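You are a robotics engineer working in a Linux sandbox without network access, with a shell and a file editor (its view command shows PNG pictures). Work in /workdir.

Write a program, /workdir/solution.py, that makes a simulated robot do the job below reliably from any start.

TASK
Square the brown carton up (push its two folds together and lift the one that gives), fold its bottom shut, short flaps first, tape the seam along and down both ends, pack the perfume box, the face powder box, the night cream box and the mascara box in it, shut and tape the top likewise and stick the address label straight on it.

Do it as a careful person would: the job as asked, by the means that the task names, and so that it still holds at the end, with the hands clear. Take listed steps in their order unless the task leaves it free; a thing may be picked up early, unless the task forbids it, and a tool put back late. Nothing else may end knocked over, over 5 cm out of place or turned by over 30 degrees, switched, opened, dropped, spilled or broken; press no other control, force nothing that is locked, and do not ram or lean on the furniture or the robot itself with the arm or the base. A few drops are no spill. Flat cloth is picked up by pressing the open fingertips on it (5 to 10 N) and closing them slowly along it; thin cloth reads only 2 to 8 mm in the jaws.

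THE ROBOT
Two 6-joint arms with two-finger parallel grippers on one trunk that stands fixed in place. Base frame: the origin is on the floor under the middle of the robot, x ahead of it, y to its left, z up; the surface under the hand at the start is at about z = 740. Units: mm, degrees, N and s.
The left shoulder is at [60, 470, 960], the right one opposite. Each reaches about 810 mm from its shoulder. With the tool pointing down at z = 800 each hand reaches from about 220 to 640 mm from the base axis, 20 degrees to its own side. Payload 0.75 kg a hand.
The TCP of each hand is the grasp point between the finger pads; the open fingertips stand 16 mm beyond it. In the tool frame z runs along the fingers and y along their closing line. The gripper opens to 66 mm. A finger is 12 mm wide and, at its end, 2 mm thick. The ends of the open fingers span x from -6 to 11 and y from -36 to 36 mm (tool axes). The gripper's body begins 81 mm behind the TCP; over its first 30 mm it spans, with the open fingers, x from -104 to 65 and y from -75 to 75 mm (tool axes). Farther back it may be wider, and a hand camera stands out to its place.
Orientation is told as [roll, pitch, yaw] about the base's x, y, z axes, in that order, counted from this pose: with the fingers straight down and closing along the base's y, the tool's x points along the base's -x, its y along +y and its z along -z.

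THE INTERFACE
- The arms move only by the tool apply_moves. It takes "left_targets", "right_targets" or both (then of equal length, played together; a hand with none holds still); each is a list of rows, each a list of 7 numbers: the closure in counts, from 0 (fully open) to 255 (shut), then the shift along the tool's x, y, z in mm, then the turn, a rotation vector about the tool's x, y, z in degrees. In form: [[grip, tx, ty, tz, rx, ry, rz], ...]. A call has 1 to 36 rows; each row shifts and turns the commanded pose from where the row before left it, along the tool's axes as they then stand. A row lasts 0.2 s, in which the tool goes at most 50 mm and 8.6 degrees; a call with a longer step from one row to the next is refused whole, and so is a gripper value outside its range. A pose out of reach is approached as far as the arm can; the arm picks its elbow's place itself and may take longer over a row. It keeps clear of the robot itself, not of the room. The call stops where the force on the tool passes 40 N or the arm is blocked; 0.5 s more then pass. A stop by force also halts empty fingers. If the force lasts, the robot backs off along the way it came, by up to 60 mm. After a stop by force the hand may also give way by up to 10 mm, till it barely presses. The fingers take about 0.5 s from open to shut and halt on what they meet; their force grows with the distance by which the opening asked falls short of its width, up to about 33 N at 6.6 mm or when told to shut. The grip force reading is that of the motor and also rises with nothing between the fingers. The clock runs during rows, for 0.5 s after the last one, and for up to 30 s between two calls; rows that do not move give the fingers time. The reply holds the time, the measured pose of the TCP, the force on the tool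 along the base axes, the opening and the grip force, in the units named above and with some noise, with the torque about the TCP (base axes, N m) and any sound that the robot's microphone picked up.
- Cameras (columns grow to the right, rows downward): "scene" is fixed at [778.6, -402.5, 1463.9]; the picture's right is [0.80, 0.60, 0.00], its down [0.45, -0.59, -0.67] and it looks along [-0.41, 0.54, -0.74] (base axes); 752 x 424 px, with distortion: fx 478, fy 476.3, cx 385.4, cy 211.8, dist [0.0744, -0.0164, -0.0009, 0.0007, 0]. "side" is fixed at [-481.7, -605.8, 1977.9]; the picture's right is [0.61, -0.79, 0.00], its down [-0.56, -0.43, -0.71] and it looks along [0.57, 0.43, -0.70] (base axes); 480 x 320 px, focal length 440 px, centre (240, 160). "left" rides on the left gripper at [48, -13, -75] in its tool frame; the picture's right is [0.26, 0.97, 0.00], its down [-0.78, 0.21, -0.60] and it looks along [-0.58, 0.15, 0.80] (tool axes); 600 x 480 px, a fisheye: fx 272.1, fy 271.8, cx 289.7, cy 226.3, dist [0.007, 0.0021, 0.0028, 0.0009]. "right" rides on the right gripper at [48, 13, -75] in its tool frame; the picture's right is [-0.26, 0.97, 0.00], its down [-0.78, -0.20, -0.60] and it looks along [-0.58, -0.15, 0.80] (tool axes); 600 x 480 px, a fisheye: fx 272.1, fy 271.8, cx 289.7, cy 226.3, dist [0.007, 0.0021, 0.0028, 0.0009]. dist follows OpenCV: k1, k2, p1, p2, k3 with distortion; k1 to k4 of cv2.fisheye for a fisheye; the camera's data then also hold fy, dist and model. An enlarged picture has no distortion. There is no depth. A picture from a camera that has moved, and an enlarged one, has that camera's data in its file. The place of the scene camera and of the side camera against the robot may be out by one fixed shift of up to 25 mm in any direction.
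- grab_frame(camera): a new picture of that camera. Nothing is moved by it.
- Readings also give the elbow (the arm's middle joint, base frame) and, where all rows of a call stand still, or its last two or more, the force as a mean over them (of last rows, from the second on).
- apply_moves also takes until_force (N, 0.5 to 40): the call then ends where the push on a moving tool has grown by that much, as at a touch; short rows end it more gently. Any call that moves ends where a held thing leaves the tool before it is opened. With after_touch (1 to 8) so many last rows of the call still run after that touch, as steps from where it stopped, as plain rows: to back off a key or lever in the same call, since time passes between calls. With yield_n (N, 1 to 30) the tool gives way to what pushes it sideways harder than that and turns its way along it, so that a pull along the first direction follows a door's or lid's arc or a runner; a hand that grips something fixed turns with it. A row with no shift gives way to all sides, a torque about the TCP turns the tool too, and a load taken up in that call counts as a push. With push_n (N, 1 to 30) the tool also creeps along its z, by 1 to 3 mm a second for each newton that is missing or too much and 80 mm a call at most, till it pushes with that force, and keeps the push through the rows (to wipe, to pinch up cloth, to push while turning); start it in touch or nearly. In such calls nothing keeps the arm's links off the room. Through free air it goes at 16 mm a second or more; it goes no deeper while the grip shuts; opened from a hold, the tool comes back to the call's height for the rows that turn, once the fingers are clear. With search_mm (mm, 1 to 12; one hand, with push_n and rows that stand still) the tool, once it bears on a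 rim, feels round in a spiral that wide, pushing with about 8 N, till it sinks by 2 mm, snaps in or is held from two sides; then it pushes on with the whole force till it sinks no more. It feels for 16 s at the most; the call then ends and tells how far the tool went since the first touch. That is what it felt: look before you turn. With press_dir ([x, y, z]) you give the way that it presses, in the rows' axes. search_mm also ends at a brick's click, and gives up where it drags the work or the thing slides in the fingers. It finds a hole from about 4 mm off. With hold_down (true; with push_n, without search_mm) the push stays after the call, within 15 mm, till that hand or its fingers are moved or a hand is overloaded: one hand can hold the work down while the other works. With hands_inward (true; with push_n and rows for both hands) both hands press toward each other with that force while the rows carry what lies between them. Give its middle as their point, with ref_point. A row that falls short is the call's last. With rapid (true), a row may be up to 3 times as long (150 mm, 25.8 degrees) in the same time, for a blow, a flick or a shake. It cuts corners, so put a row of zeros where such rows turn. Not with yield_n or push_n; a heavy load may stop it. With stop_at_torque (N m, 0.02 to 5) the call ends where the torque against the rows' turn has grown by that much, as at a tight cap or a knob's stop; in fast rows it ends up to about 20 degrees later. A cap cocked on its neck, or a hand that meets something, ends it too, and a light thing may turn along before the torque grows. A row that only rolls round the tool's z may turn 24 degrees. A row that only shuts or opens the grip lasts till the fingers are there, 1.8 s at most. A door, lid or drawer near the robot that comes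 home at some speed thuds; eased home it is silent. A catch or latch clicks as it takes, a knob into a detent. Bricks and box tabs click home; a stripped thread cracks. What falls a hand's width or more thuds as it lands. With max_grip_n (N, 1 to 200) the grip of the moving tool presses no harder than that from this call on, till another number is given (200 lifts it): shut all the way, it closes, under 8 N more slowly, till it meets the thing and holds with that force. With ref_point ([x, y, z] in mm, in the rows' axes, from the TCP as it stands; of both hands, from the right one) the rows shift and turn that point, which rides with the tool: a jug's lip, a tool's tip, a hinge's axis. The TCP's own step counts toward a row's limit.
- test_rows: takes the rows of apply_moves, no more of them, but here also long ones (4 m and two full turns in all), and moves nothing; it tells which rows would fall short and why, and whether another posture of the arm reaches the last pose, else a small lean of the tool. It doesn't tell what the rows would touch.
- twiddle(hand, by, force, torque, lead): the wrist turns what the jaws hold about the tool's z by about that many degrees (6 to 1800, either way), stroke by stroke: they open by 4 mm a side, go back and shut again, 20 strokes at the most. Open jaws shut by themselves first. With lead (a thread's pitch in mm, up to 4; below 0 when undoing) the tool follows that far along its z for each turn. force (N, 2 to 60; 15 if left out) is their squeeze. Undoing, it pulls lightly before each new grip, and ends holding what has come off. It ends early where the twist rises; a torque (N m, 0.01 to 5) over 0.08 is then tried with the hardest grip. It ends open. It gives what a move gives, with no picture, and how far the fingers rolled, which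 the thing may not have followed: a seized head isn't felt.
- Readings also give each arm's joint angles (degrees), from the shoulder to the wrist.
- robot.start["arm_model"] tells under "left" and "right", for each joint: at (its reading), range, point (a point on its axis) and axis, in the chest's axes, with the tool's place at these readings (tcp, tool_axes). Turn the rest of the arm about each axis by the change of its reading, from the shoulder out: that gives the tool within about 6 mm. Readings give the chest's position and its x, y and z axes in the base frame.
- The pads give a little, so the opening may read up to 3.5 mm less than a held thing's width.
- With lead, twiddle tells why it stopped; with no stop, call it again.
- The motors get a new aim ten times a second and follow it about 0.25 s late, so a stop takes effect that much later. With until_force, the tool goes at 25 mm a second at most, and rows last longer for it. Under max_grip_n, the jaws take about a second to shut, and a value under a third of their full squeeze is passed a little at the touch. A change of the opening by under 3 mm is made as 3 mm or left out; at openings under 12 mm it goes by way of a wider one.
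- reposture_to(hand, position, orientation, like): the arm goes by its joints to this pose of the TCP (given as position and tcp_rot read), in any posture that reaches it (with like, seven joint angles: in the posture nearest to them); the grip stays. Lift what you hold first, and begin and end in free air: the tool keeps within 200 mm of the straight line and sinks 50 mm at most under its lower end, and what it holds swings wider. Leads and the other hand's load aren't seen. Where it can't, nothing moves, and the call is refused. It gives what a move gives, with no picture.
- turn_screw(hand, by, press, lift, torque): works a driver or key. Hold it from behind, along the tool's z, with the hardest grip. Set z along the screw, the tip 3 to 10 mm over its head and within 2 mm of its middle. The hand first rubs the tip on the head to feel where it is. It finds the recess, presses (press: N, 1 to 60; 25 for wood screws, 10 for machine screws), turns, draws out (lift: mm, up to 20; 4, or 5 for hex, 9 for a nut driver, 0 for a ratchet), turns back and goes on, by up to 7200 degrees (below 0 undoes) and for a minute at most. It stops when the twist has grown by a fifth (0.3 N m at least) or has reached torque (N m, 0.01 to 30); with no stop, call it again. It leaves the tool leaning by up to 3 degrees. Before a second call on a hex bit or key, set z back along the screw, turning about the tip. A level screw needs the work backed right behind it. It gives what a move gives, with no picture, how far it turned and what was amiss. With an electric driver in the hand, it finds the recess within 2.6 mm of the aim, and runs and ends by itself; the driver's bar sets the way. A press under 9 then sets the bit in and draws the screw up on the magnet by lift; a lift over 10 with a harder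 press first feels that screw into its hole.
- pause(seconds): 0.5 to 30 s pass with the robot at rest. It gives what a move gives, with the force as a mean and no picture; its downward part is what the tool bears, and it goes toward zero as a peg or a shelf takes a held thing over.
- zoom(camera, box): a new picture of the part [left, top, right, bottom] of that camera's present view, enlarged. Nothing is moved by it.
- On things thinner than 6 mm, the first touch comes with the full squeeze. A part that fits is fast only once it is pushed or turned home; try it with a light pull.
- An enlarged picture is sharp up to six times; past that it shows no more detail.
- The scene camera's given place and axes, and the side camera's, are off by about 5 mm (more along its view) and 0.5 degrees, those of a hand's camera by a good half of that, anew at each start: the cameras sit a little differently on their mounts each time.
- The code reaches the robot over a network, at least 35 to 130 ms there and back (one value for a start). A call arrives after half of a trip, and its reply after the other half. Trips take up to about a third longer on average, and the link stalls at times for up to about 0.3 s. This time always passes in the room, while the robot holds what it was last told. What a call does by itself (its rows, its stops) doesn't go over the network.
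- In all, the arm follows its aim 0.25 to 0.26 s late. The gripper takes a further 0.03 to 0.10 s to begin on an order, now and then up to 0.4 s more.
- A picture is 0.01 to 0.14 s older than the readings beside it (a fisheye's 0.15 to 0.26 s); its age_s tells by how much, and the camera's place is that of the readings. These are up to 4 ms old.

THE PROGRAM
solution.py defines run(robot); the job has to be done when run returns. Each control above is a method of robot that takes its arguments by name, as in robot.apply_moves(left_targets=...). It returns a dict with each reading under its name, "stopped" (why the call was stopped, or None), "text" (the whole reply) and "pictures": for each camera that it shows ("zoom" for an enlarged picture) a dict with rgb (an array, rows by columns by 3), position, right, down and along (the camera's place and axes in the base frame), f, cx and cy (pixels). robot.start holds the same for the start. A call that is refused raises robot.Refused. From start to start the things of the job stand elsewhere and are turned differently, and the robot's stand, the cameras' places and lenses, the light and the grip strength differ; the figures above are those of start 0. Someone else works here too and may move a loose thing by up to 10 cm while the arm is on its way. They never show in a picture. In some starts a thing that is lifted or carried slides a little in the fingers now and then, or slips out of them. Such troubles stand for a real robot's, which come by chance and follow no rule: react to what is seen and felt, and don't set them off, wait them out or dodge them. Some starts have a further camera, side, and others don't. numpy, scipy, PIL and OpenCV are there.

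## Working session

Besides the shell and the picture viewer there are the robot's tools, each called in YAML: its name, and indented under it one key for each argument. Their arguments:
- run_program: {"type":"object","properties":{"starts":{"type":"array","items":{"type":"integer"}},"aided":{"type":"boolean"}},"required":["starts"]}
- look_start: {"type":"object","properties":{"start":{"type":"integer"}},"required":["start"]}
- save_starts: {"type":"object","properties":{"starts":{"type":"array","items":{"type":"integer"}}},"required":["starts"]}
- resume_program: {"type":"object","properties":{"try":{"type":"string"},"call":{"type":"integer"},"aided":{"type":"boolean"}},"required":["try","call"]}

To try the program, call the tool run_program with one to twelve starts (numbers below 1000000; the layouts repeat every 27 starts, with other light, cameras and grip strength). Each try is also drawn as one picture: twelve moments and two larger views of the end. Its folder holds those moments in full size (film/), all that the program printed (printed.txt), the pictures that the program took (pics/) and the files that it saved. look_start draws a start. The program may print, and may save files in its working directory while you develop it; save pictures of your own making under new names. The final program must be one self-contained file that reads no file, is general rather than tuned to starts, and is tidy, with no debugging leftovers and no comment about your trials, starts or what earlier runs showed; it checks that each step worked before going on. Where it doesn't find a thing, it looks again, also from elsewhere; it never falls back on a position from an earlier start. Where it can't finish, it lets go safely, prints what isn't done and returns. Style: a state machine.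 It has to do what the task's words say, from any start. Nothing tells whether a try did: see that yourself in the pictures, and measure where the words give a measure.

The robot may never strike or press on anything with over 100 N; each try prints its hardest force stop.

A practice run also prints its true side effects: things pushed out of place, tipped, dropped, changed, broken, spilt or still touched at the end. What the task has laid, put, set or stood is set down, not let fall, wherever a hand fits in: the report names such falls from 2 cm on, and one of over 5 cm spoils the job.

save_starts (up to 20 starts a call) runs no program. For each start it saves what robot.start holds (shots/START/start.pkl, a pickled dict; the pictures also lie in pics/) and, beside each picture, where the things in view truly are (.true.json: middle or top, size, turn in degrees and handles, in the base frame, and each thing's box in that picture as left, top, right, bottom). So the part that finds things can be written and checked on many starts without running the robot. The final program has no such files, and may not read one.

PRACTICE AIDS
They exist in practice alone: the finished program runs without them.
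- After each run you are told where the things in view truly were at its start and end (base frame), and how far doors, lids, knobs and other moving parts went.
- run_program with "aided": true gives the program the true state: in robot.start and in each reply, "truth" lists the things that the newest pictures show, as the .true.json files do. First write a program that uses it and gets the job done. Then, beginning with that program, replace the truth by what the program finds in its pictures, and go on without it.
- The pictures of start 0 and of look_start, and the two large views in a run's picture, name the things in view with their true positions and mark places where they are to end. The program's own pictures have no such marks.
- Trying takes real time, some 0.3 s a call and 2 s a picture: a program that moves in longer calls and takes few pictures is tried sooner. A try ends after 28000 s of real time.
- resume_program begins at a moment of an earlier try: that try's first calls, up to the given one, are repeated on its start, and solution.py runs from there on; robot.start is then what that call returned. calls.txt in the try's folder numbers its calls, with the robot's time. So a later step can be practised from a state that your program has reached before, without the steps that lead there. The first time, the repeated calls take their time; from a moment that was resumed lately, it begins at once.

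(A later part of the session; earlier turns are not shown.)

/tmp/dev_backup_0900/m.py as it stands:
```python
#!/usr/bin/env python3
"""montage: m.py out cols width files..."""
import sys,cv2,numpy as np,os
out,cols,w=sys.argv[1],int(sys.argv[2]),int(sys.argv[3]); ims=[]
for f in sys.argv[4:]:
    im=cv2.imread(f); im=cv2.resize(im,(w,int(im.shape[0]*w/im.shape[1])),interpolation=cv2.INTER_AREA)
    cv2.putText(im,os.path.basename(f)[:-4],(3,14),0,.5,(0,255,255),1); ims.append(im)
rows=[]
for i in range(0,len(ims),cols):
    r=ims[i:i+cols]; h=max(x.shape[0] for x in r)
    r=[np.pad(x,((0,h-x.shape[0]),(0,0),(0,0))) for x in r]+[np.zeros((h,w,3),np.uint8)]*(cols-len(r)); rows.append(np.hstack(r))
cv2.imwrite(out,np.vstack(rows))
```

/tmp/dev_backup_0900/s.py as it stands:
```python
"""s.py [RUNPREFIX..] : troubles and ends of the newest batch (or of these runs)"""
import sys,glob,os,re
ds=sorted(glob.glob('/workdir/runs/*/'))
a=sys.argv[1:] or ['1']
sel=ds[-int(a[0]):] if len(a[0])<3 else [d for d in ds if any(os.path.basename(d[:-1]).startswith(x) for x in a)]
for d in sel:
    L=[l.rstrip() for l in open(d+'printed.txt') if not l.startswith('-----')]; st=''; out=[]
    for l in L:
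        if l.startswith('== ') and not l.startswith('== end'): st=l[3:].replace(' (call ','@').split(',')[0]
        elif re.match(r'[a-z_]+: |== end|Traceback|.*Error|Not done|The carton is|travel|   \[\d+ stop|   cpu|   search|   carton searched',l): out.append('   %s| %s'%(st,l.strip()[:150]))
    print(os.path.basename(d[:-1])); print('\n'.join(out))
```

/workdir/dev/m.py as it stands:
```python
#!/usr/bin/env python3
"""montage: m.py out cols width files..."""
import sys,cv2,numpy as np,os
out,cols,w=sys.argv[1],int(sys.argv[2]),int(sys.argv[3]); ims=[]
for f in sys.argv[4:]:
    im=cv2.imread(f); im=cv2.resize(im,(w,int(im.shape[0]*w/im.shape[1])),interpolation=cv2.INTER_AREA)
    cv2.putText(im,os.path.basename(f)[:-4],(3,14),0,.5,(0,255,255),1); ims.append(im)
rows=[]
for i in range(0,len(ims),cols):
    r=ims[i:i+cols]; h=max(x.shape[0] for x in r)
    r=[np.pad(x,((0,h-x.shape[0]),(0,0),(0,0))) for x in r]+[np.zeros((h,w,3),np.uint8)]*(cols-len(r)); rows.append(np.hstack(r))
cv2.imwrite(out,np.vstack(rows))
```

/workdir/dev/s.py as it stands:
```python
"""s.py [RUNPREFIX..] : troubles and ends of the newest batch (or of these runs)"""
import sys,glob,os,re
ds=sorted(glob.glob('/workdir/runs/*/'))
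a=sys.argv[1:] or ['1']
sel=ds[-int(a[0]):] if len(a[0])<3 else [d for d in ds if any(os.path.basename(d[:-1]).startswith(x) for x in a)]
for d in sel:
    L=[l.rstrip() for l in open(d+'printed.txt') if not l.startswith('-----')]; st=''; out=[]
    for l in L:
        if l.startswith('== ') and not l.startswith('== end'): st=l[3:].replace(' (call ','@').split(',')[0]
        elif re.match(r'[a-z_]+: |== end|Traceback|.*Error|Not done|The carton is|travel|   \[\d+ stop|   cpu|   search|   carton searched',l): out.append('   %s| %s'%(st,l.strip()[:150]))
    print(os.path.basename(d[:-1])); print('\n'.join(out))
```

```bash
cd /workdir; python3 dev/s.py 115 | cut -c1-200; for r in 27 69 77 31; do echo "#### $r"; awk '/^== crease_flaps/{n++} n==2' runs/115_start$r/printed.txt | sed -n '/^== trap_short/,/^== \(take_gun\|back_off\)/p' | head -24 | cut -c1-210; done
```

```text
115_start27
   fold_long_flaps@860| fold_long_flaps: the left flap does not give
   press_left_flap@872| carton searched [372.9  73.5   9.   91.5  92.7  88.6 -29.1  88. ] 0.57 [ 0.4  0.3  0.2  0.4  3.3 10.1  1.9 12. ]
   press_left_flap@872| press_left_flap: the carton is not as it should be
   press_left_flap@894| carton searched [372.8  73.5   8.9  91.4  92.7  90.  -29.9  88. ] 0.6 [ 0.4  0.3  0.2  0.4  3.3  9.8  6.6 12. ]
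   shut_lid@914| shut_lid: the flaps do not go down
   shut_lid@914| == end at back_off (call 919, 1645 s) 2 to do
115_start31
   find_things@89| cpu 15
   clear@182| [193 stop: stopped in row 4 (left hand): the held thing left the tool; the comman]
   clear@182| clear: stopped in row 4 (left hand): the held thing left the tool; the commanded pose is now the measured one
   put_gun_back@1037| [1044 stop: stopped in row 12 (left hand): the force on the tool passed its limit ]
   put_gun_back@1037| put_gun_back: stopped in row 12 (left hand): the force on the tool passed its limit at 40 N (the readings are from after the stop); the commanded pose
   put_gun_back@1050| put_gun_back: the left arm has no posture for its way
   put_gun_back@1057| put_gun_back: the left arm has no posture for its way
   put_gun_back@1057| == end at back_off (call 1061, 1792 s) 2 to do
115_start56
   clear@107| clear: the night cream box is not in the left hand
   clear@121| search night cream box [(array([629. , 248.9, -12.2]), np.float64(0.35)), (array([624.2, 250.4,  79.3]), np.float64(0.45)), (array([0., 0., 0.]), 0.0)
   clear@121| clear: the night cream box is not where it was
   clear@139| search night cream box [(array([624.4, 246.8,  44.3]), np.float64(0.98)), (array([620.1, 251.6,  45.1]), np.float64(0.79)), (array([0., 0., 0.]), 0.0)
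   clear@139| clear: the night cream box is not where it was
   clear@139| == end at back_off (call 156, 261 s) 8 to do
115_start57
   clear@108| clear: the left arm has no posture for its way
   clear@113| clear: the left arm has no posture for its way
   clear@118| clear: the left arm has no posture for its way
   clear@118| == end at back_off (call 121, 201 s) 8 to do
115_start69
   clear@124| search mascara box [(array([ 647.3, -153.4,  160.1]), np.float64(0.96)), (array([ 647.3, -153.3,  160.6]), np.float64(0.96)), (array([ 720.9, -111.6, 
   clear@149| search mascara box [(array([ 651.1, -160.3,  169.8]), np.float64(0.95)), (array([ 651.2, -160. ,  170.5]), np.float64(0.92)), (array([ 642.3, -152.8, 
   fold_long_flaps@905| fold_long_flaps: the left flap does not give
   press_left_flap@918| carton searched [369.2 103.5   5.3  90.4  92.2  90.7   2.5  88. ] 0.61 [ 0.5  0.3  0.3  0.6  1.6  9.6  2.3 12. ]
   shut_lid@942| shut_lid: the flaps do not go down
   press_left_flap@951| carton searched [353.6  34.4  18.2  91.1  94.7  88.9  -4.6  88. ] 0.87 [ 0.4  0.3  0.3  0.4  7.5  9.2  0.5 12. ]
   shut_lid@973| [976 stop: stopped in row 16 (right hand): the force on the tool passed its limit]
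   shut_lid@973| shut_lid: stopped in row 16 (right hand): the force on the tool passed its limit at 40 N (the readings are from after the stop); the commanded pose is
   shut_lid@973| == end at back_off (call 979, 1791 s) 2 to do
115_start77
   fold_long_flaps@819| fold_long_flaps: the left flap does not give
   press_left_flap@833| travel right the right arm is not where it was sent [ 50.   27.3  80.7  38.1 -19.6 -52.3] [  0. -20. 100.   0.  80.   0.]
   press_left_flap@833| carton searched [376.6 139.1  18.3  91.5  92.4  91.6  -6.5  88. ] 0.82 [ 0.3  0.3  0.2  0.4  4.1  9.4  0.7 12. ]
   shut_lid@859| shut_lid: the flaps do not go down
   press_left_flap@868| carton searched [371.6  75.8  32.7  91.7  94.   92.3  -7.5  88. ] 0.81 [ 0.4  0.4  0.3  0.4 11.8  8.8  0.6 12. ]
   shut_lid@890| [893 stop: stopped in row 17 (right hand): the force on the tool passed its limit]
   shut_lid@890| shut_lid: stopped in row 17 (right hand): the force on the tool passed its limit at 40 N (the readings are from after the stop); the commanded pose is
   shut_lid@890| == end at back_off (call 896, 1682 s) 2 to do
#### 27
== trap_short_flaps (call 843, 1492 s)
   enter right 0 [ 65.  19. 130.  31. -39.  29.] [  81.   60.   61.   98.  -80. -127.] 21
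   flap 2.4
  R right 65 moved [ 4.  2. -0.] [-0.  0.  0.] bt=62 ft=-39 lt=95 lw=89 rt=94 l [ 1.  2. -3.] F[-1.  1.  4.] w66.0 r [-0. -1. -0.] F[-5. -8.  2.] w2.4
   flap 2.4
== fold_long_flaps (call 860, 1523 s)
   enter left 0 [  26.    1.  127.   50.   47. -101.] [ 36.  22. 111.  56.  38. -99.] 108
  R left moved [-5. 17.  1.] [-1.  0.  2.] bt=62 ft=39 lt=87 lw=89 rt=88 l [-0. -4.  1.] F[-1.  3.  2.] w0.0 r [-7. 13.  2.] F[-1. -2. -0.] w2.4
fold_long_flaps: the left flap does not give
  T  [383. 117. 789.] hd 25.0 up 1.00 bb=90 bt=62 bw=91 fb=90 ft=39 lb=90 lt=87 lw=89 rt=88 rw=89
== back_off (call 867, 1541 s)
#### 69
== trap_short_flaps (call 893, 1606 s)
   enter right 0 [ 65.  18. 128.  35. -36.  20.] [  81.   60.   63.   97.  -79. -127.] 21
   flap 2.4
  R right 65 moved [-0. -2.  0.] [-0.  0. -0.] bt=62 ft=-39 lt=92 lw=90 rt=92 l [ 1.  1. -2.] F[0. 2. 6.] w66.0 r [-1. -1.  1.] F[-5. -7.  1.] w2.4
   flap 2.4
== fold_long_flaps (call 905, 1630 s)
   enter left 0 [  26.    1.  128.   51.   46. -101.] [ 36.  22. 111.  56.  37. -98.] 103
  R left moved [-8. 12.  3.] [-2. -0.  2.] bt=62 ft=36 lt=88 lw=90 rt=88 l [-1. -2. -1.] F[-1.  4.  3.] w0.0 r [-9. 13.  4.] F[-2. -2.  0.] w2.4
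fold_long_flaps: the left flap does not give
  T  [383. 111. 790.] hd 25.6 up 1.00 bb=90 bt=62 bw=90 fb=90 ft=36 lb=90 lt=88 lw=90 rt=88 rw=90
== back_off (call 913, 1648 s)
#### 77
== trap_short_flaps (call 809, 1492 s)
   enter right 0 [ 67.  19. 132.  32. -43.  34.] [  82.   61.   59.  100.  -82. -128.] 19
   flap 2.6
  R right 65 moved [-0.  2.  3.] [-2.  0. -0.] bt=60 ft=-39 lt=96 lw=89 rt=96 l [ 2.  4. -6.] F[1. 1. 5.] w65.9 r [1. 1. 4.] F[-2. -2.  0.] w2.6
   flap 2.6
== fold_long_flaps (call 819, 1516 s)
   enter left 0 [  26.    1.  128.   50.   48. -102.] [  37.   21.  112.   56.   38. -100.] 105
  R left moved [-12.  21.   3.] [-2.  0.  2.] bt=60 ft=-7 lt=87 lw=89 rt=88 l [-2. -3. -0.] F[-3.  2.  1.] w0.0 r [-9. 17.  4.] F[ 1.  2. -0.] w2.6
fold_long_flaps: the left flap does not give
  T  [366. 118. 790.] hd 23.8 up 1.00 bb=90 bt=60 bw=91 fb=90 ft=-7 lb=90 lt=87 lw=89 rt=88 rw=89
== back_off (call 828, 1537 s)
#### 31
== trap_short_flaps (call 866, 1518 s)
   enter right 0 [ 66.  18. 132.  29. -42.  33.] [  83.   59.   64.   99.  -81. -126.] 16
   flap 2.4
  R right 65 moved [-3.  1. -0.] [-0.  0.  1.] bt=63 ft=-38 lt=92 lw=90 rt=92 l [-1. -1. -2.] F[ 1. -0.  4.] w66.0 r [-1. -3. -1.] F[-4. -5.  2.] w2.4
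   flap 2.4
== fold_long_flaps (call 880, 1544 s)
   enter left 0 [ 28.  -2. 131.  51.  45. -99.] [ 38.  20. 115.  58.  36. -99.] 95
  R left moved [-10.  14.   1.] [-1.  0.  3.] bt=63 ft=35 lt=88 lw=90 rt=88 l [-3. -3. -0.] F[-1.  3.  3.] w0.0 r [-7. 10.  1.] F[ 0.  2. -1.] w2.4
  R left moved [-2.  0. -0.] [0. 0. 0.] bt=37 ft=90 lt=90 lw=90 rt=90 l [-2.  0. -1.] F[-2.  5.  8.] w0.0 r [-0. -3. -1.] F[ 4.  6. -4.] w2.4
  R R out moved [-2.  2. -0.] [0. 0. 0.] bt=31 ft=90 lt=90 lw=90 rt=90 l [-2.  0. -1.] F[-2.  5.  8.] w0.0 r [ 3. -2.  1.] F[ 4.  6. -3.] w18.3
== shut_lid (call 892, 1572 s)
   enter right 0 [ 47.  39.  71.  45.  36. -64.] [ 52.  52.  60.  44.  32. -60.] 119
  R held moved [-2.  2. -0.] [-0. -0.  1.] bt=90 ft=90 lt=90 rt=90 l [ 2.  1. -1.] F[ 3. -4. -2.] w0.0 r [ 3. -0.  1.] F[ 1. -1. 16.] w66.0
   carton [375.8  99.5  24.   90.1  90.9  90.   91.   90. ] 0.98 [0.3 0.3 0.2 0.3 1.7 3.  1.6 3. ]
  true-seen [-0.4  2.2 -0.3] [-0.3 -0.2  0.1] bb=90 bt=90 bw=90 ft=90 lt=90 lw=90 rb=90 rt=90 rw=90
== take_gun (call 916, 1620 s)
```

```bash
cd /workdir; awk '/^== take_gun/{n++} n==2' runs/115_start31/printed.txt | cut -c1-200 | head -60; sed -n 1036,1050p runs/115_start31/calls.txt | cut -c1-160; grep -n "def gunrep" -A14 dev/harness.py
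```

```text
== take_gun (call 916, 1620 s)
   enter left 0 [  5.   9. 117.  -0.  53.  -0.] [-12.   8. 109.  82. 106. 101.] 35
   gun [  8.1 -12.4   5.6] 0.96
== start_tape (call 930, 1643 s)
   enter left 0 [ 60.  -4. 129. 156.  31.  32.] [ 14.  33.  92. 106.  59.  83.] 10
  G (-116 5 80 4 0) seen (-110 -12 4 81) true (-116 -10 4 78) F 2.5 0.3 w 19.8 slip (0 5 -14 -3) 85
  G (-116 5 80 7 0) seen (-109 -8 4 80) true (-116 -8 2 77) F 4.1 0.6 w 19.8 slip (1 5 -16 0) 92 rip
  G (-116 5 80 7 0) seen (-112 1 4 80) true (-117 3 2 78) F 5.4 0.6 w 19.8 slip (1 6 -16 1) 91
  G (-116 22 80 7 2) seen (-111 5 22 80) true (-117 6 21 78) F 5.3 2.0 w 20.1 slip (0 7 -15 2) 92 rip
  G (-116 39 80 7 3) seen (-112 -1 41 80) true (-116 -1 40 79) F 5.9 2.4 w 20.1 slip (0 7 -15 3) 88 rip
  G (-116 52 80 2 3) seen (-106 -2 56 83) true (-108 1 54 82) F 1.0 1.6 w 19.2 slip (0 7 -15 1) 84
  G (-114 70 80 0 3) seen (-111 -1 72 81) true (-114 2 71 80) F -0.2 2.0 w 19.2 slip (0 7 -15 0) 89
  G (-98 68 80 1 1) seen (-83 -6 69 84) true (-89 -4 66 82) F -0.1 0.8 w 18.6 slip (0 8 -18 -2) 89
  G (-94 62 80 2 -4) seen (-81 1 62 82) true (-89 0 60 79) F -0.2 -3.9 w 18.6 slip (0 8 -18 -3) 90 rip
  G (-82 62 80 2 -6) seen (-76 -1 62 81) true (-84 -1 60 79) F 0.9 -5.9 w 18.6 slip (0 8 -18 -3) 89 rip
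== run_tape (call 971, 1680 s)
  G (-60 62 78 2 -6) seen (-56 1 62 78) true (-62 -2 60 76) F 1.1 -5.8 w 18.6 slip (0 8 -18 -2) 91 rip
  G (-35 62 74 2 -6) seen (-27 1 62 75) true (-35 1 60 73) F 0.7 -5.9 w 18.6 slip (0 8 -18 -3) 92 rip
  G (-10 62 67 2 -6) seen (-3 4 62 68) true (-10 1 60 66) F 0.8 -5.7 w 18.6 slip (0 7 -17 -3) 76 rip, rip
  G (15 62 58 2 -6) seen (19 -1 61 58) true (13 -1 60 56) F 0.7 -4.8 w 18.6 slip (0 9 -18 -2) 72 rip
  G (40 62 49 2 -6) seen (48 1 60 50) true (40 0 60 48) F -0.2 -5.5 w 18.9 slip (1 8 -18 -2) 77 rip
  G (60 62 41 2 -6) seen (65 2 60 41) true (57 0 61 39) F -0.2 -5.0 w 18.9 slip (1 8 -18 -2) 76 rip
  G (78 62 32 2 -6) seen (84 -2 59 33) true (78 -2 60 31) F -0.3 -4.8 w 18.9 slip (1 8 -18 -1) 92 rip
  G (95 62 24 2 -6) seen (101 1 59 25) true (95 -1 61 23) F -0.1 -5.0 w 18.9 slip (1 8 -18 -1) 84 rip
  G (99 62 22 2 0) seen (109 -2 59 24) true (104 -2 59 23) F -0.7 0.4 w 18.9 slip (1 8 -18 -1) 90
  G (120 62 20 1 0) seen (126 -1 63 21) true (122 -1 62 20) F -0.9 0.0 w 18.6 slip (0 8 -18 -1) 89
  G (120 44 20 0 -2) seen (124 2 40 21) true (119 0 40 20) F -1.5 -1.2 w 18.6 slip (0 8 -18 -1) 86
  G (116 42 20 -7 -2) seen (119 1 32 22) true (115 4 31 21) F -7.2 -0.5 w 18.9 slip (0 8 -18 -2) 92 rip
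  G (116 32 20 -7 -2) seen (120 1 28 21) true (116 1 26 21) F -7.8 -1.4 w 18.9 slip (0 8 -17 -3) 92 rip
  G (116 25 20 -7 -2) seen (121 3 19 22) true (116 2 20 20) F -7.8 -1.2 w 18.9 slip (0 8 -16 -4) 86
  G (116 18 20 -7 -2) seen (120 3 13 21) true (116 5 13 20) F -8.0 -1.0 w 19.2 slip (1 7 -14 -4) 84
  G (116 11 20 -7 -2) seen (119 3 7 21) true (116 8 6 20) F -7.9 -1.0 w 19.2 slip (1 8 -14 -4) 84 rip
  G (116 5 20 -2 0) seen (121 4 3 21) true (117 4 4 20) F -2.7 -0.4 w 19.2 slip (1 7 -12 -5) 81
  G (118 8 45 -2 0) seen (120 2 1 45) true (115 4 1 43) F -2.3 1.3 w 19.2 slip (1 8 -13 -4) 87
  G (124 11 62 -2 0) seen (124 2 5 61) true (121 3 4 60) F -1.9 2.3 w 19.2 slip (1 8 -12 -4) 83 snap
  G (156 19 62 0 0) seen (156 0 21 61) true (150 1 19 59) F -0.2 -0.5 w 18.9 slip (1 8 -12 -3) 86
   heard Counter({'heard': 17, 'rip': 17, 'snap': 1})
== put_gun_back (call 1037, 1756 s)
   enter left 0 [-11.   7. 105.  74. 104. 109.] [  8.  24. 128.  -7.  16.  18.] 33
   [1044 stop: stopped in row 12 (left hand): the force on the tool passed its limit ]
put_gun_back: stopped in row 12 (left hand): the force on the tool passed its limit at 40 N (the readings are from after the stop); the commanded pose is now the measured one
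  T  [375. 101. 787.] hd 24.1 up 1.00 bb=90 bt=90 bw=90 ft=90 lt=90 lw=90 rb=90 rt=90 rw=90
== back_off (call 1047, 1774 s)
== put_gun_back (call 1050, 1782 s)
put_gun_back: the left arm has no posture for its way
  T  [374. 101. 787.] hd 24.1 up 1.00 bb=90 bt=90 bw=90 ft=90 lt=90 lw=90 rt=90 rw=90
== back_off (call 1054, 1785 s)
== put_gun_back (call 1057, 1789 s)
put_gun_back: the left arm has no posture for its way
  T  [374. 101. 787.] hd 24.1 up 1.00 bb=90 bt=90 bw=90 ft=90 lt=90 lw=90 rt=90 rw=90
== end at back_off (call 1061, 1792 s) 2 to do
--------------------------------------------------------------------------------------------------------------------------------------------------------------------------------------------------------
1036 1754.4 s apply_moves
1037 1755.5 s pause
1038 1756.5 s pause
1039 1756.5 s grab_frame
1040 1758.2 s apply_moves
1041 1759.3 s apply_moves
1042 1760.7 s apply_moves
1043 1767.9 s apply_moves
1044 1771.3 s apply_moves
1045 1772.7 s pause
1046 1773.7 s pause
1047 1773.8 s grab_frame
1048 1778.6 s apply_moves
1049 1780.7 s apply_moves
1050 1781.7 s pause
144:def gunrep(job,key,zoom=0):
145-    T=dict(getattr(DEV,'last',{})); L=job.left; G=job.carton.inv()@L.pose@slipped(job.slip).inv(); t=trueroller(job,T)
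146-    F=vec(key[3],0,key[4])-job.carton.R.T@(L.pose@job.gun_grip.inv()@ROLLER-L.goal@job.gun_grip.inv()@ROLLER)/(5.5 if key[2]>50 else 3.2,3,2.5 if key[2]>50 else 4.5)
147-    print('  G',I(key),'seen',I([*(G@ROLLER),np.degrees(np.arctan2(-G.R[2,0],-G.R[0,0]))]),'true',t is not None and I(t),'F %.1f %.1f'%(F[0],F[2]),'w',L.width,'slip',I(job.slip[[0,2,4,5]]),round(job.share*100),*heard())
148-    if zoom: szoom(job.carton@G@ROLLER,zoom)
149-def labelrep(job,tag,half=22):
150-    R=job.right; P=R.pose@vec(4,0,25) if tag not in('out','L off','end') else job.carton@LABEL_PLACE.p
151-    T={}
152-    for c in ('scene','side'):
153-        try: T.update(szoom(P,half if c=='scene' else half*.7,c))
154-        except Exception: pass
155-    t=T.get('address label'); print('  L',tag,'w',R.width,t and ('in tool',R.pose.inv()@vec(t['centre']),'on carton',job.carton.inv()@vec(t['centre']),'yaw %.1f'%wrap(t['yaw']-place_of(job.carton)[2]),'tilt',t['tilt'],t['size'],t.get('foot_top_z')),'dev',(R.pose.p-R.goal.p).round(),R.force,*heard())
156-
157-def packrep(job,box):
158-    s=job.scout.shot(job.left); t=getattr(DEV,'last',{}).get(box.name); b,share=box.fitted([s])
```

```bash
cd /workdir; sed -n '/^== clear/,$p' runs/115_start56/printed.txt | cut -c1-330; sed -n '/^class Scout/,$p' dev/p_4scout.py
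```

```text
== clear (call 88, 164 s)
   enter left 0 [ 28.   8. 121.  -0.  51. -15.] [ 28.  21. 125.  -0.  34. -15.] 59
   box perfume box [ 0.9 -0.5  0.1] 0.96
   best [340.  510.    8.2] [ 24. 222.  37.  36.  21.  19.] gun
   enter left 0 [ -8.   8. 134.   0.  39.  -0.] [ -8.  16. 135.   0.  29.  -0.] 31
== clear (call 107, 190 s)
   enter left 0 [ 17.  43.  61.  -0.  75. -26.] [ 17.  51.  66.  -0.  64. -26.] 64
   box night cream box [ 0.5 -0.4 -0.7] 0.96
clear: the night cream box is not in the left hand
  T  [422.  72. 724.] hd 71.4 up -0.09 bt=0 bw=178 fb=0 ft=0 lb=0 lt=0 lw=2
== back_off (call 118, 204 s)
== clear (call 121, 208 s)
   enter left 0 [ 17.  43.  61.  -0.  75. -27.] [ 17.  51.  65.  -0.  64. -27.] 64
   box night cream box [0. 0. 0.] 0.0
   search night cream box [(array([629. , 248.9, -12.2]), np.float64(0.35)), (array([624.2, 250.4,  79.3]), np.float64(0.45)), (array([0., 0., 0.]), 0.0), (array([642.7, 235.9,  55.7]), np.float64(0.8))]
clear: the night cream box is not where it was
  T  [0. 0. 0.] hd 0.0 up 1.00 
== back_off (call 138, 231 s)
== clear (call 139, 232 s)
   room -33.46632874120422 gains [100.  87.  84.  81.  64.  46.  31.  31.  21.   7.  -7. -17.]
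   enter left 0 [24. 52. 50. -1. 53.  3.] [23. 52. 50. -0. 68.  1.] 37
   box night cream box [0. 0. 0.] 0.0
   search night cream box [(array([624.4, 246.8,  44.3]), np.float64(0.98)), (array([620.1, 251.6,  45.1]), np.float64(0.79)), (array([0., 0., 0.]), 0.0), (array([632.6, 225.5,   1. ]), np.float64(0.29))]
clear: the night cream box is not where it was
  T  [0. 0. 0.] hd 0.0 up 1.00 
== end at back_off (call 156, 261 s) 8 to do
------------------------------------------------------------------------------------------------------------------------------------------------------------------------------------------------------------------------------------------------------------------------------------------------------------------------------------------
class Scout:
    """Takes the hand cameras to where they see."""

    def __init__(self, rig, room):
        self.rig, self.room = rig, room

    def shot(self, arm):
        self.rig.note(self.rig.robot.pause(seconds=0.5))
        return Sight(self.rig.robot.grab_frame(camera=arm.name)["pictures"][arm.name], arm)

    @staticmethod
    def looking(arm, target, distance, tilt, azimuth, roll):
        """The tool pose whose camera looks at the target past the fingertips; angles count toward the arm's own side."""
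        away = rot(arm.side * azimuth * EZ) @ vec(sind(tilt), 0, cosd(tilt))
        back = rot(arm.side * roll * EZ) @ ((arm.points[1] - target) * (1, 1, 0))
        return Pose(target + distance * away, tool_axes(-away, x=back) @ rot(16 * EY)) @ Pose((-48, 13 * arm.side, 75))

    def look(self, arm, target, distance, tilt, azimuth, roll=0):
        """A picture of the target from about there, as a list; it is empty if the arm cannot get there."""
        other = self.room.partner(arm)
        for lean, swing, spin in sorted(product((0, 12, -12, 24), (0, 20, -20, 45, -45), (0, 30, -30, 70, -70)),
                                        key=lambda change: np.abs(change) @ (2, 1.5, 1)):
            hand = self.looking(arm, vec(target), distance, tilt + lean, azimuth + swing, roll + spin)
            for q in arm.postures(hand) if hand.back(arm.lengths[2]).p[0] > 160 else ():      # nearer, the wrist would meet the trunk
                if 20 < q[4] < 120 and q[1] < 56 and np.abs(q[[3, 5]]).max() < 165 and self.room.clearance(arm, [q], 66, other) > 25:
                    try:
                        self.room.travel(arm, q, 0)
                    except Trouble:
                        return []
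                    return [self.shot(arm)]
        return []

    def look_round(self, arms, target, views, distance=300):
        """Pictures of the target by these arms, one after the other, each of which ends parked."""
        sights = []
        self.park(*arms)
        for arm in arms:
            for view in views:
                sights += self.look(arm, target, distance, *view)
            self.park(arm)
        return sights

    def park(self, *arms):
        for arm in arms:
            if np.abs(arm.q_goal - PARK).max() > 5:
                self.room.travel(arm, PARK)

    def survey(self):
        """Pictures from all round the flat carton, and of the table to both sides."""
        self.park(*self.rig.arms)
        round_carton, beside, middle = [], [], None
        for arm in self.rig.arms:
            for x, y, *view in BESIDE[:5 if arm.side > 0 else 3]:
                beside += self.look(arm, (x, y * arm.side, TABLE), 340, *view)
            for x, y in ((440, 60), (520, 0), (400, 200)) if middle is None else ():
                found = [find_flat(s) for s in self.look(arm, (x, y * arm.side, TABLE), 340, 25, 110)]
                if found and found[0][2] > 0.6:
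                    middle = vec(*found[0][0][:2], TABLE)
                    break
            if middle is None:
                raise Trouble("the flat carton is not to be seen")
            for view in SURVEY:
                round_carton += self.look(arm, middle, 285, *view)
            self.park(arm)
        return round_carton, beside
```

```bash
cd /workdir; ls runs/115_start31/pics | tail -8; grep "tape gun" runs/115_start31/printed.txt; f=$(ls runs/115_start31/pics/*.png | tail -7); python3 dev/m.py v/a.png 3 500 $f; sed -n 1,143p dev/harness.py | grep -n "^def \|^class "
```

```text
975_left.json
975_left.png
985_left.json
985_left.png
993_left.json
993_left.png
999_left.json
999_left.png
tape gun [358.4 441.7  -5.8] 0.8
7:class Dev:
19:class Saver(pickle.Pickler):
23:class Loader(pickle.Unpickler):
26:def sight(self,picture,arm):
32:def _get(s): return s.png,s.meta,s.arm,s.q,s.mount,s.hidden.astype(bool).tobytes()[:0],s.w
33:def _set(s,v): s.later=v
34:def wake(s):
37:def heard():
39:def TT(cams=('scene','side')):
46:def szoom(P,half=50,cam='scene'):
52:def cpose(T):
62:def flaps(T): return ' '.join('%s=%d'%(''.join(w[0] for w in n.split()[1:3]),round(float(str(t['now']).split()[0]))) for n,t in sorted(T.items()) if 'now' in t and n.startswith('c '))
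63:def tell(tag='',T=None):
66:def truecarton(job,T):
71:def check_carton(job,T=None):
73:def report(job,tag,zoom=0):
79:def snapshot(job):
81:def restore(robot):
106:def before(job): pass
107:def after(job): pass
108:def run(robot):
127:def chop(every=4,zoom=0,upto=99):
136:def trueroller(job,T):
143:def I(v): return '('+' '.join('%d'%round(x) for x in np.ravel(v))+')'
```

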